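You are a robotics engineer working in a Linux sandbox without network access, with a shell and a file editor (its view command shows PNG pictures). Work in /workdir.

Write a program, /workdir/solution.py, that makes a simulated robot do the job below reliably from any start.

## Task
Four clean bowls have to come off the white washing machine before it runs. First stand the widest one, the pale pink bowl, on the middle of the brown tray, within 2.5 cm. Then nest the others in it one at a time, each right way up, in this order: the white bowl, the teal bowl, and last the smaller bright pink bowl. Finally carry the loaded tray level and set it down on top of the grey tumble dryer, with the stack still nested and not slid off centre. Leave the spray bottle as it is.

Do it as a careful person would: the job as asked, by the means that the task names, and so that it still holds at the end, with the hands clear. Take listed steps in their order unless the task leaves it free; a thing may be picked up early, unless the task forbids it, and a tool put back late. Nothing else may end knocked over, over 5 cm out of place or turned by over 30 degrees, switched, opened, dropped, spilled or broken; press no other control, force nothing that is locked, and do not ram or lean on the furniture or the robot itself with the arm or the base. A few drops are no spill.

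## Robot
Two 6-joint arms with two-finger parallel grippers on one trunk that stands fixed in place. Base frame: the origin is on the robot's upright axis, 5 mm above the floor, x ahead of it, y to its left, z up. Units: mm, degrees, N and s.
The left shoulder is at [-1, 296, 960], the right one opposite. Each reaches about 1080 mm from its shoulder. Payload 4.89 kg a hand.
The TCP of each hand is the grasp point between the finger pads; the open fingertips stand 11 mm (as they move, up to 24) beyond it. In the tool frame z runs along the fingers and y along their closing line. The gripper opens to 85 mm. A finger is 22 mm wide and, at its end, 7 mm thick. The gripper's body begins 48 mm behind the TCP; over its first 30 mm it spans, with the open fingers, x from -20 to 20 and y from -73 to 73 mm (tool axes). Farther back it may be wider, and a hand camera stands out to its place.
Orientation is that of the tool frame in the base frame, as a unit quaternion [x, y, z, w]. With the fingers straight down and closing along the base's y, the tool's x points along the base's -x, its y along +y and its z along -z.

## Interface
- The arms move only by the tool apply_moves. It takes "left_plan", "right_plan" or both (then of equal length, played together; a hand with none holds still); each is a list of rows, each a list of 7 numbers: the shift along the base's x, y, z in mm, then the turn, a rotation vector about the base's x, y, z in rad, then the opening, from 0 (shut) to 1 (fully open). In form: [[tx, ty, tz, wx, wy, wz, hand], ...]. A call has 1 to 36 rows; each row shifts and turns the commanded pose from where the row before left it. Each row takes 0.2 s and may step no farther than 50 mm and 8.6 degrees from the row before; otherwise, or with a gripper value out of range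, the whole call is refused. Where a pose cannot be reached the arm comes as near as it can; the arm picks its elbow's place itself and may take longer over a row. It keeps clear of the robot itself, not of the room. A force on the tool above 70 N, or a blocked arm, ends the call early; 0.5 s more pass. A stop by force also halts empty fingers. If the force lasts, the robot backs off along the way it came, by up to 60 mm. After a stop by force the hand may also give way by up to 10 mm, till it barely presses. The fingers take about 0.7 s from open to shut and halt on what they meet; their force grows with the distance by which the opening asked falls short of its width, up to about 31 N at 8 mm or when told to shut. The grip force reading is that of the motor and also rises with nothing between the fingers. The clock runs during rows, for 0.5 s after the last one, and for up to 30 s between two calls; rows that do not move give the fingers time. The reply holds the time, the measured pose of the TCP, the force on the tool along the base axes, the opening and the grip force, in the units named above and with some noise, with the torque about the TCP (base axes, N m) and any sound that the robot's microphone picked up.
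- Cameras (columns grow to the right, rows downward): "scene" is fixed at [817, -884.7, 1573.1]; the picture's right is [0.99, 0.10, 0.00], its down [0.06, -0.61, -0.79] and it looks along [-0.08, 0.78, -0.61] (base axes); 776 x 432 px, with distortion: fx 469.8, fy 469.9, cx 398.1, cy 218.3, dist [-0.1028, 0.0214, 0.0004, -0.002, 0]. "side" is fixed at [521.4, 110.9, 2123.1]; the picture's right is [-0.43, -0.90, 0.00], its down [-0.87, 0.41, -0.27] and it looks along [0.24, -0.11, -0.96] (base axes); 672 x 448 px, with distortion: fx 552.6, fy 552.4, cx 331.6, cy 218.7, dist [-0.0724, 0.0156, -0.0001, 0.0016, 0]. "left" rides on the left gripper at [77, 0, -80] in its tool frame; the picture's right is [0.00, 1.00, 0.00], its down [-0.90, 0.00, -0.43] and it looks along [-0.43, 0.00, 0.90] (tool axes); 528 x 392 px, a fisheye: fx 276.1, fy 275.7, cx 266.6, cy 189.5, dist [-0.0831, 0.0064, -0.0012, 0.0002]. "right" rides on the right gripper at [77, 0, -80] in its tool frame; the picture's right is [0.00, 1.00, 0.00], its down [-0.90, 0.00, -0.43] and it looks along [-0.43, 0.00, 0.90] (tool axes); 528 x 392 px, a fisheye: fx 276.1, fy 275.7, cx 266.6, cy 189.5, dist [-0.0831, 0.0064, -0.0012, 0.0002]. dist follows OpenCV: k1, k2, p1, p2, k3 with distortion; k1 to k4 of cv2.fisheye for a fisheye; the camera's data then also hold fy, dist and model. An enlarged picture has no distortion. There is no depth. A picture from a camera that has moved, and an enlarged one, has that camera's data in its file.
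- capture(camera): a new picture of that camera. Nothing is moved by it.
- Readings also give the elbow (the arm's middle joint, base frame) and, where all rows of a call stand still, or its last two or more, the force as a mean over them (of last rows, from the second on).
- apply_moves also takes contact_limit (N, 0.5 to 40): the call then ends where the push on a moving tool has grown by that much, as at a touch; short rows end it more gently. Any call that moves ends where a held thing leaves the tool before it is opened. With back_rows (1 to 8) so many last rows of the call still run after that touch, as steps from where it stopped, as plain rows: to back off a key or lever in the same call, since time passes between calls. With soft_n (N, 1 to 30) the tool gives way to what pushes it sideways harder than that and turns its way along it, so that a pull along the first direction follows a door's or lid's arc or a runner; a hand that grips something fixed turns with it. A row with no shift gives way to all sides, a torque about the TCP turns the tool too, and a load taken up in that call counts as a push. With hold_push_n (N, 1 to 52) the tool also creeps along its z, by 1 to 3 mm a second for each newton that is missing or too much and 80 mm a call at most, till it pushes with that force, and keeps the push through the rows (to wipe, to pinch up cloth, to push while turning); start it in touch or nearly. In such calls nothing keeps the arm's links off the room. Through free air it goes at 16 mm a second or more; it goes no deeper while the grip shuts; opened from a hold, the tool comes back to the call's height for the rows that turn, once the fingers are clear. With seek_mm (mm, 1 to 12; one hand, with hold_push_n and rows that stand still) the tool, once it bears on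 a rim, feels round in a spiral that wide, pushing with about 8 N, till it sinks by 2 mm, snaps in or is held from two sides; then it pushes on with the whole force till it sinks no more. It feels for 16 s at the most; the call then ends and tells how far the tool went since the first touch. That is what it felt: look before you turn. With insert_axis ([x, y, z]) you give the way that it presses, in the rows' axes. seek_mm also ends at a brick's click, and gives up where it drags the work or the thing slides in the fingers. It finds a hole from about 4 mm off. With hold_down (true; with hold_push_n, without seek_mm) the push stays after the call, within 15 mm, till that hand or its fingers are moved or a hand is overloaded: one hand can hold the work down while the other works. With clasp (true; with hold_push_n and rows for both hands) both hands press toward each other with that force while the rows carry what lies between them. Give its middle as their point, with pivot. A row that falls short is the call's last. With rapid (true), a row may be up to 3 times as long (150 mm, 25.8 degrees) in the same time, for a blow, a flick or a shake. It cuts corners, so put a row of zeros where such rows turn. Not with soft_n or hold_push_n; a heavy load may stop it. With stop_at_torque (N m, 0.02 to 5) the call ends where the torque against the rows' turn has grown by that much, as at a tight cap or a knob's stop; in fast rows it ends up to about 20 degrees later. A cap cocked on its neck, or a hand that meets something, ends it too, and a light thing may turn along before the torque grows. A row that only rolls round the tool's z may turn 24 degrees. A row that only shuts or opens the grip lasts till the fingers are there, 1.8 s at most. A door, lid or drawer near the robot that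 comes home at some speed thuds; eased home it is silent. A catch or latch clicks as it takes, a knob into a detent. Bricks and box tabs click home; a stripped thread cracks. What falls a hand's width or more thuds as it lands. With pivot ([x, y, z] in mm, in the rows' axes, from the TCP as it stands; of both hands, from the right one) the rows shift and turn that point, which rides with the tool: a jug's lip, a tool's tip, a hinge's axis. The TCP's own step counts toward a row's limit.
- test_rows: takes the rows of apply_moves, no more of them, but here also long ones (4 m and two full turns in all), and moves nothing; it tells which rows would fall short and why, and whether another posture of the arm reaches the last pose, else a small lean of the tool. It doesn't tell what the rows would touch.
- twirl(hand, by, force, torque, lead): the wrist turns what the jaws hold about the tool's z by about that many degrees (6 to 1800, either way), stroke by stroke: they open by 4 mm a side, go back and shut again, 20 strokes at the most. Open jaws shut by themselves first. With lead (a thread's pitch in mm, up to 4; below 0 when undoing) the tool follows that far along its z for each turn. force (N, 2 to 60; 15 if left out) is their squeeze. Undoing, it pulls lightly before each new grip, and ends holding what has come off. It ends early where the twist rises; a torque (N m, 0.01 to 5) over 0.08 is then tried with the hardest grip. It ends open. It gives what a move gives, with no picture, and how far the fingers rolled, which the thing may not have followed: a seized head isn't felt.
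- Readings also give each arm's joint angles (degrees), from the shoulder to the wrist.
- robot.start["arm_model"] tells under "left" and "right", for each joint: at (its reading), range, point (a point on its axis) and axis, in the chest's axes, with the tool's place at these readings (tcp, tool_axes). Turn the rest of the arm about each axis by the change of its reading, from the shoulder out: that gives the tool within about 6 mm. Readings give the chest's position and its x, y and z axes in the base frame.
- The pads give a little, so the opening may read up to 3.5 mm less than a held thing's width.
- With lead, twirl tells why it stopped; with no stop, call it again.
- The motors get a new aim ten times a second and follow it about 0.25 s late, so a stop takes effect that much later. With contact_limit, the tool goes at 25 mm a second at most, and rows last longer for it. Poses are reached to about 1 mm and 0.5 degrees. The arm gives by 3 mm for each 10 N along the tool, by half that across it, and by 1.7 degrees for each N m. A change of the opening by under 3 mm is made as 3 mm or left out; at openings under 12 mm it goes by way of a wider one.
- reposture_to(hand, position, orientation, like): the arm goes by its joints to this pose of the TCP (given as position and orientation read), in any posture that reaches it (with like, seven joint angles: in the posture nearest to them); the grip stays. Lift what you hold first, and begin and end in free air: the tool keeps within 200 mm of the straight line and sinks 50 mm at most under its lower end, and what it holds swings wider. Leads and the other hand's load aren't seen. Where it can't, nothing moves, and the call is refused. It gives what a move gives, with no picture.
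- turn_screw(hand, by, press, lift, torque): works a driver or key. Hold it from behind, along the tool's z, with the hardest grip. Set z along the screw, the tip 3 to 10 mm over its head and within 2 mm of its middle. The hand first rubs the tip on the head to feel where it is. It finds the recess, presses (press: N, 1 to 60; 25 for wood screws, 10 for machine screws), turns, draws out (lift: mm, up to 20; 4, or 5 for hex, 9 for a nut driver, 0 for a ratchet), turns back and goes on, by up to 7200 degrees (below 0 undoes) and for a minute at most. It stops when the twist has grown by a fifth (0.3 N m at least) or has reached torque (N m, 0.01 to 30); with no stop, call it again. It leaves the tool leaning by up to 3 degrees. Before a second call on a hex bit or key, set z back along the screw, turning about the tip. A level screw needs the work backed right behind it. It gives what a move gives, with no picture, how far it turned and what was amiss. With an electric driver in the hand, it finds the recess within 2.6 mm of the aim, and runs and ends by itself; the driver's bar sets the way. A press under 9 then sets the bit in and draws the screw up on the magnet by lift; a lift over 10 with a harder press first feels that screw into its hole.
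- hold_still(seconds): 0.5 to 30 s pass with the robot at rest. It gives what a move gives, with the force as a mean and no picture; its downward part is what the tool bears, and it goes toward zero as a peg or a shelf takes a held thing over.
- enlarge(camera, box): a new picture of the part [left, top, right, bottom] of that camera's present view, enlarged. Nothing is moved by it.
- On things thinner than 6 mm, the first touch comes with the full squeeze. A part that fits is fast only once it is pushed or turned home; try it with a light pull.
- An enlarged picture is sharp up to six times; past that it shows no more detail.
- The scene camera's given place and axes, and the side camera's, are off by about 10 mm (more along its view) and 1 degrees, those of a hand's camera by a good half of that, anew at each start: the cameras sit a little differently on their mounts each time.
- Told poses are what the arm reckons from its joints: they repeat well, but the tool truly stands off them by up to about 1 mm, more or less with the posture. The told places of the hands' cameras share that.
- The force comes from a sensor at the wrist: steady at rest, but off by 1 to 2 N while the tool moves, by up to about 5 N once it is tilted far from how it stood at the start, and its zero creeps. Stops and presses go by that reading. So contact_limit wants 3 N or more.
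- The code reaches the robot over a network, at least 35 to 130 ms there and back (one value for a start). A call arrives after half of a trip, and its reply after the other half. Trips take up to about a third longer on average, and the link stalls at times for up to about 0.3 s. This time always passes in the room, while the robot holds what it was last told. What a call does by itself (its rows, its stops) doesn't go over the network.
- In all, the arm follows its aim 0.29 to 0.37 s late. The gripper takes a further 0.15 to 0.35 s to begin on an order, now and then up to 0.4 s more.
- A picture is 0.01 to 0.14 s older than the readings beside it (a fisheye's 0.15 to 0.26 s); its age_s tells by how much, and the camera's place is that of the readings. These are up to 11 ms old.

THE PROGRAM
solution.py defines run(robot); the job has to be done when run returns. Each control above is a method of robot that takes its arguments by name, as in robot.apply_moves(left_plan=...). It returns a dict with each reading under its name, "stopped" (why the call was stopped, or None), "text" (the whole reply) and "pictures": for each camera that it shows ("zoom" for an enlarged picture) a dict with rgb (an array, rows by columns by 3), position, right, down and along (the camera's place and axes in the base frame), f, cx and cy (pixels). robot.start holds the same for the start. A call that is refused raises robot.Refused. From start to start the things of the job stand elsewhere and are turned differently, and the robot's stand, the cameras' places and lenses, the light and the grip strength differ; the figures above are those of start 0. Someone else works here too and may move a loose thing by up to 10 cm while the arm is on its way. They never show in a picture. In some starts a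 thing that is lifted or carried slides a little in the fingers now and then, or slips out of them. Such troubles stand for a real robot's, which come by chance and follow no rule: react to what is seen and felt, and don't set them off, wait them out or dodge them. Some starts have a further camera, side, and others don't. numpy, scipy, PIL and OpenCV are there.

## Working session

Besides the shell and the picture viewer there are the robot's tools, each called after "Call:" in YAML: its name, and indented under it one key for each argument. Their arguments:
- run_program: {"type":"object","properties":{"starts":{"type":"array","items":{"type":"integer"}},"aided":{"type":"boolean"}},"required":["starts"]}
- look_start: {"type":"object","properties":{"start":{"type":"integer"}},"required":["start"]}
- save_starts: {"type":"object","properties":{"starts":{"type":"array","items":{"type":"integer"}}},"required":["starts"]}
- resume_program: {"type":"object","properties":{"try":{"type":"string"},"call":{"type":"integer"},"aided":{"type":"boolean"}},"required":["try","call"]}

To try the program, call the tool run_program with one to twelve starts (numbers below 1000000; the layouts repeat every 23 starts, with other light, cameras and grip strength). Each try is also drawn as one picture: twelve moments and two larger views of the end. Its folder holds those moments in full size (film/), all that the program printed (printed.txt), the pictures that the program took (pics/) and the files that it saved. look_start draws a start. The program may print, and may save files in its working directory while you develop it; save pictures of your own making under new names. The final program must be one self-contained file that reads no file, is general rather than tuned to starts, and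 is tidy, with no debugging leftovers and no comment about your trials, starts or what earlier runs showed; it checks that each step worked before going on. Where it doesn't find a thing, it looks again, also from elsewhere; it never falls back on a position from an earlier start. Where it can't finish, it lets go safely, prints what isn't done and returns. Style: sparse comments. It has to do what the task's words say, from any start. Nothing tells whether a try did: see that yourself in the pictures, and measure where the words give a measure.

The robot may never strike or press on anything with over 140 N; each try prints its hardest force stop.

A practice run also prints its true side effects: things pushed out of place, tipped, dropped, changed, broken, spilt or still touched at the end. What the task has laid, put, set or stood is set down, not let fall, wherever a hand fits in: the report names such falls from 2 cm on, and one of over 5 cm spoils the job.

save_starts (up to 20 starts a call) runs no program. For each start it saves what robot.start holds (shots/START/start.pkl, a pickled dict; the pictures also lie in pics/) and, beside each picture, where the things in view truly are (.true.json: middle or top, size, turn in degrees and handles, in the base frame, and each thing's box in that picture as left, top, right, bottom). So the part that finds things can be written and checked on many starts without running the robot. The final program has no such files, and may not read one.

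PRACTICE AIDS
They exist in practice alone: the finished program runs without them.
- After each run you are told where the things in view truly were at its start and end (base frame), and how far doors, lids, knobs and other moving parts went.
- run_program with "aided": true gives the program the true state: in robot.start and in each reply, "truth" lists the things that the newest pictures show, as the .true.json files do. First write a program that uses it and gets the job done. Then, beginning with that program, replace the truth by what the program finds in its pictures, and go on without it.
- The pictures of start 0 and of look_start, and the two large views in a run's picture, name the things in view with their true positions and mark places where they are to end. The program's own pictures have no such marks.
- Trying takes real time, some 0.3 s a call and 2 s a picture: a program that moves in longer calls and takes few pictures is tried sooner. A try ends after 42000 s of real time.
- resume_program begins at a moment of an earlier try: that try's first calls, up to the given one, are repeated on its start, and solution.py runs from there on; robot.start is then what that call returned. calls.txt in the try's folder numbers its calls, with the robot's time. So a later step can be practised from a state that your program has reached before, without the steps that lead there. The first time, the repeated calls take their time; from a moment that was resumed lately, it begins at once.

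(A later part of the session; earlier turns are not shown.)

```bash
cd /workdir && cat src/1_geometry.py src/2_arm.py
```

```text
"""Nest four bowls on a tray and carry the tray to the tumble dryer with both hands.

Lengths are in mm, angles in radians, poses 4 x 4 matrices in the base frame.
"""

from copy import copy
from dataclasses import dataclass
from functools import partial
from itertools import product, takewhile

import cv2
import numpy as np
from scipy.sparse.csgraph import dijkstra
from scipy.spatial.distance import cdist
from scipy.spatial.transform import Rotation

DEG = np.pi / 180
UP = np.array([0.0, 0.0, 1.0])
HANDS = ("left", "right")
OTHER = {"left": "right", "right": "left"}
RNG = np.random.default_rng(0)

# Furniture as (low corner, high corner) in the room frame, which is found in the pictures:
# origin in the middle of the dryer's top, x toward the wall, y to the left.
DRYER = np.array([[-287.0, -301.0, -850.0], [280.0, 299.0, 0.0]])
WASHER = np.array([[-271.0, -937.0, -850.0], [279.0, -342.0, 0.0]])
SHELF = np.array([[10.0, -932.0, 425.0], [312.0, 297.0, 450.0]])
FURNITURE = np.array([
    [[-292, -940, -850], [312, 300, 0]],      # both machines
    [[-370, -940, -850], [0, 300, -45]],      # their controls and doors
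    [[5, -940, 422], [312, 305, 700]],        # the shelf with its things
    [[285, -2000, -850], [900, 2000, 1500]],  # the wall with its fittings
    [[-20, 310, 100], [312, 900, 700]],       # the safe beside the shelf
], float)

BOTTLE_HEIGHT = 285.0
TRAY_HALF = np.array([130.0, 80.0])
TRAY_CORNERS = np.array([[1, 1, 0], [-1, 1, 0], [-1, -1, 0], [1, -1, 0]]) * [*TRAY_HALF, 0]
TRAY_HEIGHT, TRAY_FLOOR, TRAY_WALL = 22.0, 4.0, 3.0
TRAY_BOX = np.array([[*-TRAY_HALF, 0], [*TRAY_HALF, TRAY_HEIGHT]])

# Tints are the logs of red/green, of blue/green and of green, against the washer's white.
TRAY_TINT, DRYER_TINT = (0.30, -0.22, -1.0), (0.0, 0.0, -0.43)
SHELF_TINT, FLOOR_TINT = (0.20, -0.32, -0.27), (0.19, -0.26, -0.74)


@dataclass(frozen=True)
class Bowl:
    """A bowl's pose is the middle of its rim, with z out of its mouth."""

    name: str
    radius: float
    height: float
    wall: float
    flare: float  # lean of the wall from upright
    depth: float  # how far the fingers may reach down the wall and still let it nest
    rise: float   # height of its rim, once in place, over the pose of what it stands in
    tint: tuple

    @property
    def rings(self):
        """Radius and depth below the rim of circles on the outside, from the lip to the foot."""
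        shape = np.array([[1, 0.017], [0.895, 0.49], [0.85, 0.59], [0.765, 0.71], [0.64, 0.82], [0.45, 1]])
        shape[1:, 0] -= self.flare - 18 * DEG
        return shape * [self.radius, self.height]

    def hull(self, margin):
        radii, depths = self.rings.T[..., None, None]
        return ((radii + margin) * heading(np.arange(0, 360, 15) * DEG) - depths * UP).reshape(-1, 3)


BOWLS = (
    Bowl("pale pink bowl", 70.0, 56.5, 4.3, 20 * DEG, 18.0, 60.5, (0.23, -0.05, -0.30)),
    Bowl("white bowl", 55.0, 51.0, 6.1, 18 * DEG, 13.0, 1.5, (0.01, -0.01, 0.0)),
    Bowl("teal bowl", 55.0, 51.0, 5.5, 18 * DEG, 13.0, 17.0, (-0.48, -0.04, -0.47)),
    Bowl("bright pink bowl", 55.0, 51.0, 5.5, 18 * DEG, 13.0, 17.0, (0.34, 0.10, -0.36)),
)


class Unfinished(Exception):
    """The job cannot be carried on."""


# ---------------------------------------------------------------- geometry

def length(v):
    return np.linalg.norm(v, axis=-1)


def unit(v):
    return v / (length(v)[..., None] + 1e-12)


def vector(x, y, z):
    return np.stack(np.broadcast_arrays(x, y, z), axis=-1).astype(float)


def heading(angle):
    return vector(np.cos(angle), np.sin(angle), 0.0)


def bearing(v):
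    return np.arctan2(v[..., 1], v[..., 0])


def wrap(angle):
    return (angle + np.pi) % (2 * np.pi) - np.pi


def grid(*axes):
    return np.stack(np.meshgrid(*axes, indexing="ij"), axis=-1).reshape(-1, len(axes)).astype(float)


def apart(a, b):
    """Distance seen from above."""
    return length((a - b)[..., :2])


def ranked(costs):
    """Indices of the finite costs, the least first."""
    order = np.argsort(costs)
    return order[np.isfinite(costs[order])]


def pose_of(position, axes=np.eye(3)):
    position = np.asarray(position, float)
    pose = np.zeros(np.broadcast_shapes(position.shape[:-1], axes.shape[:-2]) + (4, 4))
    pose[..., :3, :3], pose[..., :3, 3], pose[..., 3, 3] = axes, position, 1.0
    return pose


def place(pose):
    return pose[..., :3, 3]


def yaw_of(pose):
    return bearing(pose[..., :3, 0])


def tilt_of(pose):
    return np.arccos(np.clip(pose[..., 2, 2], -1, 1))


def rotation(rotvec):
    rotvec = np.asarray(rotvec, float)
    return Rotation.from_rotvec(rotvec.reshape(-1, 3)).as_matrix().reshape(rotvec.shape + (3,))


def shift(x, y, z):
    return pose_of(vector(x, y, z))


def turn(x, y, z):
    return pose_of(np.zeros(3), rotation(vector(x, y, z)))


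def level_pose(state):
    """Pose from (x, y, z, yaw)."""
    state = np.asarray(state, float)
    return pose_of(state[..., :3], rotation(state[..., 3:] * UP))


def free_pose(state):
    """Pose from a shift and a rotation vector."""
    return pose_of(state[..., :3], rotation(state[..., 3:]))


def righted(pose):
    """The pose turned upright by the shortest way."""
    return pose_of(place(pose), rotation(unit(np.cross(pose[:3, 2], UP)) * tilt_of(pose)) @ pose[:3, :3])


def inverse(pose):
    return np.linalg.inv(pose)


def apply(pose, points):
    return points @ np.swapaxes(pose[..., :3, :3], -1, -2) + place(pose)[..., None, :]


def difference(a, b):
    """The shift and the rotation vector that lead from pose a to pose b."""
    return np.r_[place(b) - place(a), Rotation.from_matrix(b[:3, :3] @ a[:3, :3].T).as_rotvec()]


def line(a, b, count=8):
    steps = np.linspace(0, 1, count)[:, None] * difference(a, b)
    return pose_of(place(a) + steps[:, :3], rotation(steps[:, 3:]) @ a[:3, :3])


def signed_gap(excess):
    return length(np.maximum(excess, 0)) + np.minimum(excess.max(axis=-1), 0)


def box_gap(points, box):
    return signed_gap(np.maximum(box[0] - points, points - box[1]))


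def find_route(start, goal, nodes, is_free, step):
    """Finely spaced states from start to goal, by way of some of the nodes, or None."""
    def between(a, b):
        return np.linspace(a, b, int(np.abs((b - a) / step).max()) + 2)[1:]

    if is_free(between(start, goal)).all():
        return [between(start, goal)]
    nodes = np.vstack([start, goal, nodes[is_free(nodes)][:160]])
    cost = cdist(nodes / step, nodes / step) + 4.0
    passed = set()
    for _ in range(900):
        parents = dijkstra(cost, indices=0, return_predecessors=True)[1]
        if parents[1] < 0:
            break
        chain = [1]
        while chain[0] != 0:
            chain.insert(0, parents[chain[0]])
        legs = list(zip(chain, chain[1:]))
        for a, b in set(legs) - passed:
            if is_free(between(nodes[a], nodes[b])).all():
                passed.add((a, b))
            else:
                cost[a, b] = cost[b, a] = np.inf
        if passed.issuperset(legs):
            return [between(nodes[a], nodes[b]) for a, b in legs]
    return None


# ---------------------------------------------------------------- arm model

TIP = 24.2  # fingertips beyond the TCP at small openings
FULL_OPENING, TRAVEL_OPENING, RELEASE_OPENING = 85.0, 28.0, 13.0
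TRUNK = np.array([[[-90, -540, 0], [175, 540, 805]], [[-110, -70, 0], [30, 70, 1900]]], float)


def gripper_balls(opening):
    """Balls (x, y, z, radius) in the tool frame that cover the fingers and their links."""
    half, back = opening / 2, 13 * (opening / FULL_OPENING) ** 3
    one = np.array([[5, half + 3, 18 - back, 6], [-5, half + 3, 18 - back, 6],
                    [0, half + 4, 2 - back, 12], [0, half + 17, -22 - back, 17],
                    [0, 0.7 * half + 34, -42 - back, 15], [0, 0.2 * half + 51, -64 - back, 15]])
    return np.vstack([one, one * [1, -1, 1, 1]])


class Arm:
    """Kinematics of one arm with its elbow up.

    A posture is the heading of the arm's plane, the upper arm's lean from upright, the elbow's
    bend, the wrist link's lean from upright, and the last two joints.
    """

    UPPER, FORE, OFFSET, WRIST, TOOL = 425.0, 392.0, 134.0, 100.0, 242.0
    PALM = np.array([[0, 0, -72, 32], [0, 0, -105, 40], [0, 0, -150, 42], [0, 0, -195, 42],
                     [0, 0, -240, 46], [0, 0, -265, 46], [80, 0, -92, 28], [50, 0, -125, 22]], float)
    NEAR_BODY, HAND = slice(0, 19), slice(-16, None)

    def __init__(self, hand, start):
        self.base = np.add(start["arm_model"][hand]["point"][0], start["chest position"])
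        self.inward = 1.0 if hand == "right" else -1.0

    def solve(self, pose):
        x, z = pose[..., :3, 0], pose[..., :3, 2]
        wrist = place(pose) - self.TOOL * z - self.base
        swing = np.arcsin(np.minimum(self.OFFSET / length(wrist[..., :2]), 1))
        plane = bearing(wrist) - self.inward * swing
        ahead, left = heading(plane), heading(plane + np.pi / 2)
        link = unit(np.cross(z, left))
        end = wrist - self.WRIST * link
        out, up = (end * ahead).sum(-1), end[..., 2]
        cosine = (out ** 2 + up ** 2 - self.UPPER ** 2 - self.FORE ** 2) / (2 * self.UPPER * self.FORE)
        bend = np.arccos(np.clip(cosine, -1, 1)) * (swing < 1.0)
        lean = np.arctan2(out, up) - np.arctan2(self.FORE * np.sin(bend), self.UPPER + self.FORE * np.cos(bend))
        nod = np.arctan2((link * ahead).sum(-1), link[..., 2])
        sway = np.arccos(np.clip(self.inward * (z * left).sum(-1), -1, 1))
        roll = np.arctan2(-(x * np.cross(z, link)).sum(-1), -(x * link).sum(-1))
        return np.stack([plane, lean, bend, nod, sway, roll], axis=-1)

    @staticmethod
    def slack(posture):
        """Angle left before the nearest joint limit or singular posture; negative if past it."""
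        plane, lean, bend, nod, sway, roll = np.moveaxis(posture / DEG, -1, 0)
        wrist = lean + bend + 90 - nod
        return DEG * np.min([160 - abs(plane), lean + 40, 108 - lean, bend - 12, 156 - bend, wrist + 55,
                             265 - wrist, 68 - abs(sway - 90), 168 - abs(roll)], axis=0)

    def skeleton(self, posture):
        plane, lean, bend, nod, sway, roll = np.moveaxis(posture[..., None], -2, 0)
        ahead, left = heading(plane[..., 0]), heading(plane[..., 0] + np.pi / 2)
        side = self.inward * left
        elbow = self.base + self.UPPER * (np.sin(lean) * ahead + np.cos(lean) * UP)
        end = elbow + self.FORE * (np.sin(lean + bend) * ahead + np.cos(lean + bend) * UP)
        link = np.sin(nod) * ahead + np.cos(nod) * UP
        z = np.cos(sway) * side + np.sin(sway) * np.cross(left, link)
        x = -np.cos(roll) * link - np.sin(roll) * np.cross(z, link)
        tcp = end + self.OFFSET * side + self.WRIST * link + self.TOOL * z
        return elbow, end, side, link, pose_of(tcp, np.stack([x, np.cross(z, x), z], axis=-1))

    def tool(self, posture):
        return self.skeleton(posture)[-1]

    def balls(self, posture, opening=TRAVEL_OPENING):
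        """Centres and radii of balls that cover the arm and its hand."""
        elbow, end, side, link, tool = self.skeleton(posture)
        wrist = end + self.OFFSET * side
        parts = [(self.base + 0 * side, 75), (self.base + 140 * side, 75)]
        parts += [(self.base + k / 7 * (elbow - self.base) + 138 * side, 54) for k in range(1, 7)]
        parts += [(elbow + k * side, 66) for k in (145, 75, 10)]
        parts += [(elbow + k / 9 * (end - elbow) + 7 * side, 44) for k in range(1, 9)]
        parts += [(end + k * side, 48) for k in (-15, 35, 85)]
        parts += [(wrist + k * link, 47) for k in (-22, 15, 55)]
        hand = np.vstack([self.PALM, gripper_balls(opening)])
        centres = np.concatenate([np.stack([c for c, _ in parts], axis=-2), apply(tool, hand[:, :3])], axis=-2)
        return centres, np.r_[[r for _, r in parts], hand[:, 3]]

    def own_gap(self, balls):
        centres, radii = balls
        gap = balls_gap((centres[..., :self.NEAR_BODY.stop - 2, :], radii[:self.NEAR_BODY.stop - 2]),
                        (centres[..., self.HAND, :], radii[self.HAND]))
        for box in TRUNK:
            gap = np.minimum(gap, (box_gap(centres, box) - radii).min(axis=-1))
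        return gap


def balls_gap(a, b):
    squares = (a[0] ** 2).sum(-1)[..., :, None] + (b[0] ** 2).sum(-1)[..., None, :]
    distance = np.sqrt(np.maximum(squares - 2 * a[0] @ np.swapaxes(b[0], -1, -2), 0))
    return (distance - a[1][:, None] - b[1]).min(axis=(-1, -2))
```

```bash
cd /workdir && cat src/3_vision.py
```

```text
# ---------------------------------------------------------------- vision

# Straight edges of a wide open finger pad in the tool frame, with y counted from its face.
PAD_EDGES = np.array([
    [[-10.94, 0, -24], [-10.94, 0, -10]], [[-10.94, 0, -10], [-10.94, 0, 4]], [[-6, 0, 11], [6, 0, 11]],
    [[10.94, 1.58, -25], [10.94, 1.58, 5]], [[10.94, 6.63, -25], [10.94, 6.63, 5]],
    [[10.94, 2, -26.42], [10.94, 6.2, -26.42]], [[-10.94, 0.3, -26.42], [-10.94, 2.5, -26.42]]])
FINE = (3, 2, 2, 1.4, 1.4, 1, 1, 0.7, 0.7)  # blurs in mm
UNSEEN = 0.3  # edge support granted to a point that a picture cannot show


class View:
    """A picture in log colours with its camera, and a mask of what the robot leaves in sight."""

    def __init__(self, picture, camera=None):
        self.lens, self.camera = picture, camera
        axes = np.column_stack([picture["right"], picture["down"], picture["along"]])
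        self.pose = pose_of(picture["position"], axes)
        self.tones = {0: np.log(np.asarray(picture["rgb"], np.float32) + 10)}
        self.white = np.percentile(self.tones[0], 90, axis=(0, 1))
        self.clear = np.ones(self.tones[0].shape[:2], np.uint8)
        if picture.get("model") == "fisheye":
            lit = (cv2.GaussianBlur(self.tones[0], (0, 0), 2).max(axis=2) > np.log(20)).astype(np.uint8)
            self.clear[:] = 0
            cv2.fillConvexPoly(self.clear, cv2.convexHull(cv2.findNonZero(lit)), 1)
        self.clear = cv2.erode(self.clear, np.ones((13, 13), np.uint8), borderValue=0)

    def project(self, points):
        x, y, z = np.moveaxis((points - place(self.pose)) @ self.pose[:3, :3], -1, 0)
        k = self.lens.get("dist")
        if self.lens.get("model") == "fisheye":
            r = np.hypot(x, y) + 1e-9
            angle = np.minimum(np.arctan2(r, z), 1.6)
            scale = angle * np.polyval([*k[::-1], 1], angle ** 2) / r
            u, v = x * scale, y * scale
        else:
            z = np.maximum(z, np.hypot(x, y) / 1.5 + 1e-6)
            u, v = x / z, y / z
            if k is not None:
                r2 = u * u + v * v
                scale = np.polyval([k[4], k[1], k[0], 1], r2) + 2 * (k[2] * v + k[3] * u)
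                u, v = u * scale + k[3] * r2, v * scale + k[2] * r2
        f = self.lens["f"]
        return np.stack([f * u + self.lens["cx"], self.lens.get("fy", f) * v + self.lens["cy"]], axis=-1)

    def hide(self, points):
        outline = cv2.convexHull(np.round(self.project(points)).astype(np.int32))
        cv2.fillConvexPoly(self.clear, outline, 0)

    def hide_balls(self, centres, radii):
        shell = unit(grid(*[(-1, -0.4, 0.4, 1)] * 3))
        for centre, radius in zip(centres, radii):
            if (centre - place(self.pose)) @ self.pose[:3, 2] > radius:
                self.hide(centre + radius * shell)

    @staticmethod
    def read(image, pixels):
        flat = pixels.reshape(-1, 2).astype(np.float32)
        rows = np.pad(flat, ((0, -len(flat) % 1024), (0, 0))).reshape(-1, 1024, 2)
        values = cv2.remap(image, rows, None, cv2.INTER_LINEAR, borderMode=cv2.BORDER_REPLICATE)
        return values.reshape((-1,) + image.shape[2:])[:len(flat)].reshape(pixels.shape[:-1] + image.shape[2:])

    def tint_at(self, pixels, blur):
        if blur not in self.tones:
            self.tones[blur] = cv2.GaussianBlur(self.tones[0], (0, 0), 0.7 * blur)
        r, g, b = np.moveaxis(self.read(self.tones[blur], pixels) - self.white, -1, 0)
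        return np.stack([r - g, b - g, g], axis=-1)

    def tint(self, points, blur=1):
        pixels = self.project(points)
        return self.tint_at(pixels, blur), self.read(self.clear, pixels) > 0

    def sides(self, poses, points, tangents, blur):
        """Tints to the left and right of a thing's directed edge, and where it is in sight."""
        pixels = self.project(apply(poses, points))
        left = blur * unit(self.project(apply(poses, points + tangents)) - pixels)[..., ::-1] * [1, -1]
        return self.tint_at(pixels + left, blur), self.tint_at(pixels - left, blur), self.read(self.clear, pixels) > 0

    def pixels_for(self, size, poses):
        pixels = size * self.lens["f"] / np.median(length(place(poses) - place(self.pose)))
        return np.clip(2 ** (np.round(2 * np.log2(pixels)) / 2), 1, 16)

    def edge(self, poses, points, tangents, blur):
        """How clearly an edge runs this way through the points, the tint to its left, and where it is in sight."""
        pixels = self.project(apply(poses, points))
        along = blur * unit(self.project(apply(poses, points + tangents)) - pixels)
        left = along[..., ::-1] * [1, -1]
        a, b, c, d = (self.tint_at(pixels + i * left + k * along, blur) for i, k in product((1, -1), (1.2, -1.2)))
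        contrast = np.maximum(length(a + b - c - d) - 2 * length(a - b + c - d) - 0.01, 0)
        return contrast / (contrast + 0.08), (a + b) / 2, self.read(self.clear, pixels) > 0

    def balance(self, room):
        """Take the washer's top as white."""
        pixels = self.project(apply(room, grid(*np.linspace(WASHER[0] + 25, WASHER[1] - 25, 30).T[:2], [0])))
        tones = self.read(self.tones[0], pixels)[self.read(self.clear, pixels) > 0]
        tones = tones[(np.ptp(tones - self.white, axis=1) < 0.16) & (tones[:, 1] > self.white[1] - 0.5)]
        if len(tones) > 40:
            self.white = np.median(tones[tones[:, 1] >= np.median(tones[:, 1])], axis=0)


def likeness(tint, wanted, shade=0.5):
    """0 to 1: how well a tint passes for the wanted one, paler, deeper or shaded."""
    hue = np.array(wanted[:2])
    strength = np.clip(tint[..., :2] @ hue / (hue @ hue + 1e-9), 0.75, 1.6)
    miss = length(tint[..., :2] - strength[..., None] * hue) / (0.05 + 0.1 * length(hue))
    return np.exp(-0.5 * (miss ** 2 + ((tint[..., 2] - wanted[2]) / shade) ** 2))


def edge_strength(left, right, typical=0.12):
    contrast = length((left - right) * [1.5, 1.5, 1])
    return contrast / (contrast + typical)


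def support(values, seen):
    return np.where(seen, values, UNSEEN).mean(axis=-1)


def fit(score, guess, spread, blurs, pivot=np.eye(4), size=200):
    """Maximise score(poses, blur) near the guess by the cross-entropy method, from coarse to fine.

    The spread is a shift and a turn in degrees along the axes of the pivot, a pose in the thing's frame.
    """
    spread = np.multiply(spread, [1, 1, 1, DEG, DEG, DEG])
    basis = np.diag(spread)[spread > 0]
    mean, shape = np.zeros(len(basis)), np.eye(len(basis))
    for blur in blurs:
        draws = RNG.standard_normal((size, len(mean))) @ np.linalg.cholesky(shape).T
        poses = guess @ pivot @ free_pose((mean + draws) @ basis) @ inverse(pivot)
        best = draws[np.argsort(0.002 * length(mean + draws) ** 2 - score(poses, blur))[:size // 10]]
        mean = mean + best.mean(axis=0)
        shape = 0.15 * shape + 0.8 * best.T @ best / len(best)
    return guess @ pivot @ free_pose(mean @ basis) @ inverse(pivot)


def best_fit(score, guesses, spread, blurs, **options):
    found = np.array([fit(score, guess, spread, blurs, **options) for guess in guesses])
    return found[score(found, blurs[-1]).argmax()]


def shortlist(score, poses, blur, count, spacing):
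    """The poses that score best, no two of them too near each other."""
    scores = np.concatenate([score(part, blur) for part in np.array_split(poses, len(poses) // 1500 + 1)])
    chosen = []
    while len(chosen) < count and np.isfinite(scores.max()):
        chosen.append(poses[scores.argmax()])
        scores[length(place(poses) - place(chosen[-1])) < spacing] = -np.inf
    return chosen


def pad_score(views, opening, tools, blur):
    """How well a picture of each of the two finger pads fits the tool poses."""
    points = np.linspace(PAD_EDGES[:, 0], PAD_EDGES[:, 1], 12 if blur < 2 else 5, axis=1) + [0, opening / 2, 0]
    tangents = np.broadcast_to(unit(np.diff(PAD_EDGES, axis=1)), points.shape)
    score = 1.0
    for view, mirror in zip(views, ([1, -1, 1], [1, 1, 1])):
        left, right, _ = view.sides(tools, points.reshape(-1, 3) * mirror, tangents.reshape(-1, 3) * mirror, blur)
        dark = np.clip(-np.minimum(left[..., 2], right[..., 2]) / 0.3, 0, 1)
        score = score * np.sqrt((edge_strength(left, right, 0.3) * dark).mean(axis=-1))
    return score


def border(box, count=14):
    """Points and tangents anticlockwise round the top of a box."""
    (x0, y0, _), (x1, y1, z) = box
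    corners = np.array([[x0, y0, z], [x1, y0, z], [x1, y1, z], [x0, y1, z], [x0, y0, z]])
    points = np.linspace(corners[:-1], corners[1:], count + 2, axis=1)[:, 1:-1]
    return points.reshape(-1, 3), np.repeat(unit(np.diff(corners, axis=0)), count, axis=0)


def room_score(views, rooms, blur):
    """How well the colours of the furniture fit and, unless the blur is None, its edges."""
    floor = np.array([[-750, -950, -850], [-420, 300, -850]])
    parts = (WASHER, (0, 0, 0)), (DRYER, DRYER_TINT), (SHELF, SHELF_TINT), (floor, FLOOR_TINT)
    total = 0.0
    for view, (box, tint) in product(views, parts):
        spots = grid(*np.linspace(box[0] + 40, box[1] - 40, 5).T[:2], [box[1, 2]])
        found, seen = view.tint(apply(rooms, spots), 2)
        seen &= box is not SHELF or place(view.pose)[2] > SHELF[1, 2] - DRYER[0, 2]
        total = total + support(likeness(found, tint, 0.25), seen) / 4
        if blur and box[1, 2] == 0:
            top, beyond, seen = view.sides(rooms, *border(box), blur)
            total = total + support(edge_strength(top, beyond) * likeness(top, tint), seen) / 2
    return total / len(views)


def search_room(views):
    """The room frame, roughly, or None."""
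    score = partial(room_score, views)
    ahead, left, yaw = grid(np.arange(350, 1300, 70), np.arange(-700, 1400, 70), np.arange(-88, 89, 8) * DEG).T
    guesses = shortlist(score, turn(0, 0, yaw) @ shift(ahead, left, -DRYER[0, 2]), None, 16, 130)
    rough = np.array([fit(score, guess, (50, 50, 0, 0, 0, 6), [8] * 5, size=100) for guess in guesses])
    guesses = shortlist(score, rough, 8, 4, 1)
    for view in views:
        view.balance(guesses[0])
    room = best_fit(score, guesses * 2, (70, 70, 0, 0, 0, 8), [8] * 9 + [4] * 3, pivot=shift(0, -320, 0))
    return room if score(room[None], 8)[0] > 0.6 else None


def bowl_evidence(bowl, nested, view, poses, blur):
    """Support for the outline, the two edges of the rim and the colour, each with where it is in sight."""
    count = 24 if blur > 2 else 56
    blur = view.pixels_for(blur, poses)
    angles = np.linspace(0, 2 * np.pi, count, endpoint=False)
    out, along = heading(angles), heading(angles + np.pi / 2)
    eye = apply(inverse(poses), place(view.pose)[None])
    # The outline is the hull of the body's rings as they appear in the plane of the rim.
    radii, depths = bowl.rings[:1 if nested else None].T
    scale = np.abs(eye[..., 2] / (eye[..., 2] + depths + 1e-6))
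    reach = ((1 - scale)[..., None] * (eye @ out.T) + (scale * radii)[..., None]).argmax(axis=1)
    outline = radii[reach, None] * out - depths[reach, None] * UP
    strength, inside, seen = view.edge(poses, outline, np.sign(eye[..., 2:]) * along, blur)
    evidence = [(strength * (0.6 + 0.4 * likeness(inside, bowl.tint, 1.0)), seen)]
    for ring in (bowl.radius * out - 0.9 * UP, (bowl.radius - 1.9) * out + 0.9 * UP):
        evidence.append(view.edge(poses, ring, along, blur)[::2])
    mouth, seen = view.tint(apply(poses, bowl.radius * out * np.resize([0.88, 0.6, 0.88, 0.3], count)[:, None]))
    evidence.append((likeness(mouth, bowl.tint, 0.9), seen))
    return [(values, seen & (unit(eye)[..., 2] > 0.22)) for values, seen in evidence]


def tray_evidence(view, poses, blur):
    """Support for the outline of the sides and of the ends and for the colour, each with where it is in sight."""
    points, tangents = border(TRAY_BOX + [[1.2, 1.2, 0], [-1.2, -1.2, -2.2]], 6 if blur > 4 else 12)
    out = np.cross(tangents, UP)
    foot = (points - 1.8 * out) * [1, 1, 0.08]
    sight = apply(inverse(poses), place(view.pose)[None]) - points
    outline = np.where(((sight * out).sum(-1) > 0.1 * sight[..., 2])[..., None], foot, points)
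    inside, beyond, seen = view.sides(poses, outline, tangents, view.pixels_for(blur, poses))
    browner = np.maximum((inside - beyond) @ [1.0, -1.0, -0.5], 0)
    browner /= browner + 0.15
    ends = out[:, 0] != 0
    floor, floor_seen = view.tint(apply(poses, points * [0.88, 0.82, 0.7]))
    return [(browner[:, ~ends], seen[:, ~ends]), (browner[:, ends], seen[:, ends]),
            (likeness(floor, TRAY_TINT), floor_seen)]


def mean_support(evidence, views, poses, blur):
    return np.mean([support(*part) for view in views for part in evidence(view, poses, blur)], axis=0)


def appraise(evidence, views, pose):
    """For each kind of evidence: the support where it is in sight, and how many whole views that amounts to."""
    parts = [np.concatenate(part, axis=-1) for part in zip(*(evidence(view, pose[None], FINE[-1]) for view in views))]
    return np.array([[(values * seen).sum() / max(seen.sum(), 1), seen.mean() * len(views)] for values, seen in parts]).T


def bare_dryer(views, room):
    """Cells of the dryer's top, and which of them some picture shows to be bare."""
    cells = grid(*[np.arange(low + 45, high - 35, 20) for low, high in DRYER.T[:2]], [0])
    bare = np.zeros(len(cells), bool)
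    for view in views:
        tint, seen = view.tint(apply(room, cells)[:, None] + grid(*[np.linspace(-16, 16, 5)] * 2, [0]))
        grey = (likeness(tint, DRYER_TINT, 0.35) > 0.4) & seen
        bare |= grey.all(axis=1) & (np.ptp(tint[..., 2], axis=1) < 0.17)
    return cells, bare
```

```bash
cd /workdir && cat src/4_rig.py src/4x_look.py
```

```text
# ---------------------------------------------------------------- robot and surroundings

FAST, CARRY, SLOW, CREEP = 36.0, 24.0, 8.0, 2.0  # mm a row
TOUCH = 3.5  # N


class World:
    """Where the furniture and the things of the job were last seen."""

    def __init__(self, room):
        self.room = room
        self.tray = None
        self.bowls = {}
        self.settled = ()
        self.clutter = np.zeros((0, 2))

    @property
    def top(self):
        return place(self.room)[2]

    def spot(self, box, ahead, left):
        """A point on a top, by its shares of the depth and of the width."""
        return apply(self.room, box[0] + np.array([[ahead, left, 1]]) * (box[1] - box[0]))[0]

    def inset(self, points):
        """How far points lie inside the edges of the washer's or the dryer's top."""
        local = apply(inverse(self.room), points)[..., :2]
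        return -np.minimum(box_gap(local, WASHER[:, :2]), box_gap(local, DRYER[:, :2]))

    def over_tops(self, points):
        """The same, taking both tops as one."""
        return -box_gap(apply(inverse(self.room), points)[..., :2], [WASHER[0, :2], DRYER[1, :2]])

    def off_tray(self, points):
        return box_gap(apply(inverse(self.tray), points)[..., :2], [-TRAY_HALF, TRAY_HALF])

    def stack_at(self, point, radius=35):
        """The bowls at a point, from the lowest up."""
        here = [bowl for bowl, pose in self.bowls.items() if apart(place(pose), point) < radius]
        return sorted(here, key=lambda bowl: place(self.bowls[bowl])[2] - bowl.height)

    def uppermost(self, bowl):
        return self.stack_at(place(self.bowls[bowl]))[-1]

    def seat(self, bowl):
        """Where the middle of the bowl's rim belongs."""
        index = BOWLS.index(bowl)
        return place(self.bowls[BOWLS[index - 1]] if index else self.tray) + bowl.rise * UP

    def is_seated(self, bowl):
        pose, seat = self.bowls[bowl], self.seat(bowl)
        play = 19 if bowl in self.settled else 11
        return apart(place(pose), seat) < play and abs(place(pose) - seat)[2] < 6 and tilt_of(pose) < 8 * DEG

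    def is_delivered(self):
        return edge_margin(self.tray, self.room, DRYER) > 0

    def next_bowl(self):
        return next((bowl for bowl in BOWLS if not self.is_seated(bowl)), None)

    def next_step(self):
        if self.next_bowl():
            return f"stacking the {self.next_bowl().name} on the tray"
        return None if self.is_delivered() else "carrying the tray to the dryer"

    def move_bowl(self, bowl, pose):
        """Note a bowl's pose; those that it sits in snugly must be right under it."""
        self.bowls[bowl] = pose
        under = BOWLS[:BOWLS.index(bowl)]
        offset = place(pose) - self.seat(bowl) if under and under[-1] in self.bowls else 100 * UP
        if abs(offset[2]) < 5 and 10 < length(offset[:2]) < 40 and tilt_of(pose) < 5 * DEG:
            for other in set(self.stack_at(place(self.bowls[under[-1]]))) - {bowl}:
                self.bowls[other] = shift(*offset[:2], 0) @ self.bowls[other]

    def move_tray(self, pose):
        """Note the tray's pose; if it has really moved, so has its load."""
        if self.tray is not None and length(apply(pose, TRAY_CORNERS) - apply(self.tray, TRAY_CORNERS)).max() > 6:
            self.bowls = {bowl: pose @ inverse(self.tray) @ own if self.off_tray(place(own)[None]) < 0 else own
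                          for bowl, own in self.bowls.items()}
        self.tray = pose

    def note_clutter(self, views):
        cells, bare = bare_dryer(views, self.room)
        covered = cells[~bare, :2]
        self.clutter = covered[(cdist(covered, covered) < 30).sum(axis=1) >= 4]

    def gap(self, balls, ignore=(), tops=True):
        """Clearance of the balls; without tops, the fingers may come down on tops and tray."""
        centres, radii = balls
        local = apply(inverse(self.room), centres)
        gap = box_gap(local, FURNITURE[0])
        if self.tray is not None:
            gap = np.minimum(gap, box_gap(apply(inverse(self.tray), centres), TRAY_BOX))
        if not tops:
            gap = np.where(radii <= 12, np.inf, gap)
        if len(self.bowls) < len(BOWLS) - 1:
            gap = np.minimum(gap, box_gap(local, WASHER + BOWLS[0].height * UP))
        for box in FURNITURE[1:]:
            gap = np.minimum(gap, box_gap(local, box) - 12)
        for bowl, pose in self.bowls.items():
            if bowl not in ignore:
                own = apply(inverse(pose), centres)
                half = bowl.height / 2
                excess = np.stack([length(own[..., :2]) - bowl.radius, abs(own[..., 2] + half) - half], axis=-1)
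                gap = np.minimum(gap, signed_gap(excess))
        if len(self.clutter):
            aside = cdist(local.reshape(-1, 3)[:, :2], self.clutter).min(axis=1).reshape(gap.shape)
            gap = np.minimum(gap, np.maximum(aside - 50, local[..., 2] - BOTTLE_HEIGHT))
        return (gap - radii).min(axis=-1)


class Rig:
    """Moves the hands and takes pictures."""

    def __init__(self, robot):
        self.robot = robot
        self.readings = dict(robot.start)
        self.arms = {hand: Arm(hand, robot.start) for hand in HANDS}
        self.aim = {hand: self.measured(hand) for hand in HANDS}
        self.opening = dict.fromkeys(HANDS, FULL_OPENING)
        self.mounts = {}

    def measured(self, hand):
        axes = Rotation.from_quat(self.readings[f"{hand}_orientation"]).as_matrix()
        return pose_of(self.readings[f"{hand}_position"], axes)

    def width(self, hand):
        return self.readings[f"{hand}_width"]

    def holds(self, hand):
        return self.opening[hand] == 0 and self.width(hand) > 1.2

    def posture(self, hand):
        return self.arms[hand].solve(self.aim[hand])

    def balls(self, hand):
        return self.arms[hand].balls(self.posture(hand), self.width(hand))

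    def send(self, steps, **options):
        """Play the steps of each hand; returns why they were stopped, or None."""
        count, stopped = len(next(iter(steps.values()))), None
        for part in np.array_split(np.arange(count), -(-count // 36)):
            plans = {f"{hand}_plan": [[*row, self.opening[hand] / FULL_OPENING] for row in rows[part].tolist()]
                     for hand, rows in steps.items()}
            self.readings.update(self.robot.apply_moves(**plans, **options))
            stopped = self.readings["stopped"]
            if stopped:
                break
        return stopped

    def follow(self, paths, pace, touch=False):
        """Lead the hands together along equally long lists of poses, easing in and out."""
        if not paths:
            return None
        paths = {hand: np.concatenate([self.aim[hand][None], path]) for hand, path in paths.items()}
        moves = np.array([[difference(a, b) for a, b in zip(path, path[1:])] for path in paths.values()])
        effort = np.maximum(length(moves[..., :3]), 270 * length(moves[..., 3:])).max(axis=0)
        progress = np.r_[0, np.cumsum(effort + 1e-6)]
        if progress[-1] < 0.1:
            return None
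        count = int(progress[-1] / pace) + 3
        shares = np.r_[0, np.minimum(np.minimum(np.arange(count) + 1, count - np.arange(count)), 3)]
        marks = np.interp(np.cumsum(shares) / shares.sum() * progress[-1], progress, np.arange(len(progress)))
        index = np.minimum(marks.astype(int), len(effort) - 1)
        steps = {}
        for (hand, path), move in zip(paths.items(), moves):
            rest = move[index] * (marks - index)[:, None]
            poses = pose_of(place(path[index]) + rest[:, :3], rotation(rest[:, 3:]) @ path[index, :3, :3])
            steps[hand] = np.array([difference(a, b) for a, b in zip(poses, poses[1:])] + [np.zeros(6)])
        stopped = self.send(steps, **({"contact_limit": TOUCH} if touch else {}))
        for hand, path in paths.items():
            miss = difference(self.measured(hand), path[-1])
            if length(miss[:3]) > 8 or length(miss[3:]) > 4 * DEG:
                stopped = stopped or f"the {hand} hand fell short"
        for hand, path in paths.items():
            self.aim[hand] = self.measured(hand) if stopped else path[-1]
        return stopped

    def move(self, goals, pace, touch=False):
        return self.follow({hand: goal[None] for hand, goal in goals.items()}, pace, touch)

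    def raise_by(self, hands, height, pace, touch=False):
        return self.move({hand: shift(0, 0, height) @ self.aim[hand] for hand in hands}, pace, touch)

    def grip(self, hands, opening):
        self.opening.update(dict.fromkeys(hands, float(opening)))
        self.send({hand: np.zeros((5, 6)) for hand in hands})

    def view(self, camera, picture=None):
        view = View(picture or self.robot.capture(camera=camera)["pictures"][camera], camera)
        if camera in self.mounts:
            view.pose = self.measured(camera) @ self.mounts[camera] @ inverse(self.measured(camera)) @ view.pose
        for hand in HANDS:
            centres, radii = self.balls(hand)
            in_sight = slice(-12, None) if hand == camera else slice(None)
            view.hide_balls(centres[in_sight], radii[in_sight] + 2)
        return view

    def enlarged(self, view, points):
        """A sharper view of some points from a camera that has not moved since the given view."""
        pixels, size = view.project(points), np.array(view.clear.shape[::-1])
        low = np.clip(pixels.min(axis=0), 0, size - 40)
        box = np.r_[low, np.clip(pixels.max(axis=0), low + 40, size)].astype(int).tolist()
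        close = self.view(view.camera, self.robot.enlarge(camera=view.camera, box=box)["pictures"]["zoom"])
        tones = [each.read(each.tones[0], each.project(points)) for each in (close, view)]
        close.white = view.white + np.median(tones[0] - tones[1], axis=0)
        return close

    def calibrate(self, hand, picture=None):
        """Find how the hand's camera really sits from where it sees the open finger pads."""
        view, tool, opening = self.view(hand, picture), self.measured(hand), self.width(hand)
        score = partial(pad_score, [view, view], opening)
        offsets = grid(np.arange(-16, 17), np.arange(-16, 17), np.arange(-32, 33, 2)) @ view.pose[:3, :3].T
        seen = best_fit(score, shortlist(score, pose_of(offsets) @ tool, 2, 6, 1), (1, 1, 1, 0, 0, 0), (2, 2, 1, 1, 1))
        pads = [apply(seen, grid((-16, 16), (38 * side, 55 * side), (-30, 16))) for side in (-1, 1)]
        score = partial(pad_score, [self.enlarged(view, pad) for pad in pads], opening)
        seen = best_fit(score, [seen] * 8, (0.8, 0.8, 0.8, 0.5, 0.5, 0.5), [4, 4, 4, 2, 2, 2] + [1] * 12)
        if score(seen[None], 1)[0] > 0.5:
            self.mounts[hand] = inverse(seen) @ tool
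        return hand in self.mounts


class Lookout:
    """Finds the tray and the bowls in pictures and keeps the world up to date."""

    def __init__(self, rig, world):
        self.rig, self.world = rig, world
        self.missing = set(BOWLS)

    def look(self, *hands):
        views = [self.rig.view(hand) for hand in hands]
        for view in views:
            view.balance(self.world.room)
        return views

    def screened(self, view, target=None, pose=None):
        """The view without the other bowls; given the target's pose, only without those in front of it."""
        view = copy(view)
        view.clear = view.clear.copy()
        for bowl, own in self.world.bowls.items():
            if bowl != target and (pose is None or length(place(own - view.pose)) < length(place(pose - view.pose)) - 10):
                view.hide(apply(own, bowl.hull(4)))
        return view

    def tray_guesses(self, views):
        if self.world.tray is not None:
            yield [self.world.tray] * 2
        spots = grid(np.arange(WASHER[0, 0], WASHER[1, 0], 18), np.arange(WASHER[0, 1], DRYER[1, 1], 18), [0])
        spots, brown = apply(self.world.room, spots), 0.0
        for view in views:
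            tint, seen = view.tint(spots[:, None] + grid(*[np.linspace(-110, 110, 9)] * 2, [10]))
            brown = brown + (likeness(tint, TRAY_TINT) * seen).mean(axis=-1)
        poses = pose_of(spots[np.argsort(-brown)[:300], None]) @ turn(0, 0, np.arange(0, 180, 9) * DEG)
        yield shortlist(partial(mean_support, tray_evidence, views), poses.reshape(-1, 4, 4), 10, 5, 25)

    def locate_tray(self, views):
        views = [self.screened(view) for view in views]
        known = self.world.tray
        for guesses in self.tray_guesses(views):
            spread = (10, 10, 6 if known is None else 0, 0, 0, 4)
            pose = best_fit(partial(mean_support, tray_evidence, views), guesses, spread, (8, 6, 4) + FINE)
            values, shown = appraise(tray_evidence, views, pose)
            if self.tray_ok(views, pose, values, shown):
                flipped = known is not None and pose[:3, 0] @ known[:3, 0] < 0
                self.world.move_tray(pose @ turn(0, 0, flipped * np.pi))
                return True
        return False

    def tray_ok(self, views, pose, values, shown):
        return values.min() > 0.42 and shown.min() > 0.15

    def bowl_ok(self, bowl, views, pose, values, shown):
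        return values[:3].mean() > 0.3 and values[3] > 0.45 and shown[1] > 0.45

    def evidence(self, bowl, pose):
        """The test for the bowl at about this pose, where another one may hide its body."""
        beside = [own for other, own in self.world.bowls.items() if other != bowl and apart(place(own), place(pose)) < 60]
        return partial(bowl_evidence, bowl, any(place(pose - own)[2] < bowl.height - 10 for own in beside))

    def sight_bowl(self, bowl, view, guess, spread, pivot):
        """The bowl's pose near the guess as one camera sees it, with the weight of its place; or None."""
        evidence, ray = self.evidence(bowl, guess), place(guess - view.pose)
        if appraise(evidence, [self.screened(view, bowl, guess)], guess)[1, 1] < 0.45:
            return None
        if length(ray) > 0.75 * view.lens["f"]:
            view = self.rig.enlarged(view, apply(guess, bowl.hull(25)))
        views = [self.screened(view, bowl, guess)]
        pose = best_fit(partial(mean_support, evidence, views), [guess] * 4, spread, FINE, pivot=pivot)
        values, shown = appraise(evidence, views, pose)
        if not self.bowl_ok(bowl, views, pose, values, shown):
            return None
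        across = np.eye(3) - 0.9 * np.outer(unit(ray), unit(ray))
        return pose, across * (values[:3].mean() * shown[1] / (length(ray) + 300)) ** 2

    def measure_bowl(self, bowl, views, guess, spread=(5, 5, 3, 2, 2, 0), pivot=np.eye(4)):
        """The bowl's exact pose, from all cameras that show it; None if it is not near the guess."""
        sightings = [self.sight_bowl(bowl, view, guess, spread, pivot) for view in views]
        sightings = [each for each in sightings if each and length(place((each[0] - guess) @ pivot)) < 14]
        if not sightings:
            return None
        poses, weights = map(np.array, zip(*sightings))
        position = np.linalg.solve(weights.sum(axis=0), np.einsum("kij,kj->i", weights, place(poses)))
        return pose_of(position, Rotation.from_matrix(poses[:, :3, :3]).mean(weights.trace(0, 1, 2)).as_matrix())

    def bowl_guesses(self, bowl, views):
        """Likely poses: where it was, in the bowl under that, standing anywhere on the tops, or lying askew."""
        world, last = self.world, self.world.bowls.get(bowl)
        if last is not None:
            yield last
            under = [other for other in world.stack_at(place(last), 80) if other != bowl]
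            if under:
                yield shift(0, 0, BOWLS[1 if under[-1] == BOWLS[0] else 2].rise) @ world.bowls[under[-1]]
        spots = grid(np.arange(WASHER[0, 0], WASHER[1, 0], 6), np.arange(WASHER[0, 1], DRYER[1, 1], 6), [bowl.height])
        spots = apply(world.room, spots[spots[:, 1] < WASHER[1, 1]] if last is None else spots)
        if last is not None:
            spots = spots[apart(spots, place(last)) < 300]
        for other, pose in world.bowls.items():
            spots = spots[(apart(spots, place(pose)) > 95) | (other == bowl)]
        spots[world.off_tray(spots) < 0, 2] += TRAY_FLOOR
        score = partial(mean_support, partial(bowl_evidence, bowl, False), [self.screened(view, bowl) for view in views])
        yield from self.likeliest(score, pose_of(spots), (4, 4, 2, 0, 0, 0))
        if last is not None:
            states = RNG.normal((*place(last)[:2], world.top + 75, 0, 0, 0), (55, 55, 18, 0.3, 0.3, 0), (30000, 6))
            score = partial(mean_support, partial(bowl_evidence, bowl, True), views)
            yield from self.likeliest(score, free_pose(states), (10, 10, 10, 12, 12, 0))

    @staticmethod
    def likeliest(score, poses, spread):
        rough = shortlist(score, poses, 0.6 * spread[0], 10, 15)
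        found = np.array([fit(score, pose, spread, (0.6 * spread[0],) + FINE, size=100) for pose in rough])
        return [pose for pose in shortlist(score, found, 1, 3, 15) if score(pose[None], 1)[0] > UNSEEN + 0.03]

    def locate_bowl(self, bowl, views, earlier=()):
        """Find the bowl with the cameras where they now are; earlier views help to guess."""
        self.missing.add(bowl)
        for guess in self.bowl_guesses(bowl, [*views, *earlier]):
            pose = self.measure_bowl(bowl, views, guess)
            if pose is not None:
                self.world.move_bowl(bowl, righted(pose) if tilt_of(pose) < 4 * DEG else pose)
                self.missing.remove(bowl)
                return True
        return False

    def review(self, views, held=None):
        """Look for any bowl that the views show to be gone from its place."""
        for bowl, pose in list(self.world.bowls.items()):
            if bowl != held and [other for other in self.world.stack_at(place(pose)) if other != held][-1] == bowl:
                evidence, clear = self.evidence(bowl, pose), [self.screened(view, bowl, pose) for view in views]
                pose = fit(partial(mean_support, evidence, clear), pose, (2, 2, 1, 0, 0, 0), FINE[3:], size=50)
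                values, shown = appraise(evidence, clear, pose)
                if bowl in self.missing or self.gone(bowl, clear, pose, values, shown):
                    self.locate_bowl(bowl, views)

    def gone(self, bowl, views, pose, values, shown):
        return shown[1] > 0.7 and values[:3].mean() < 0.25
```

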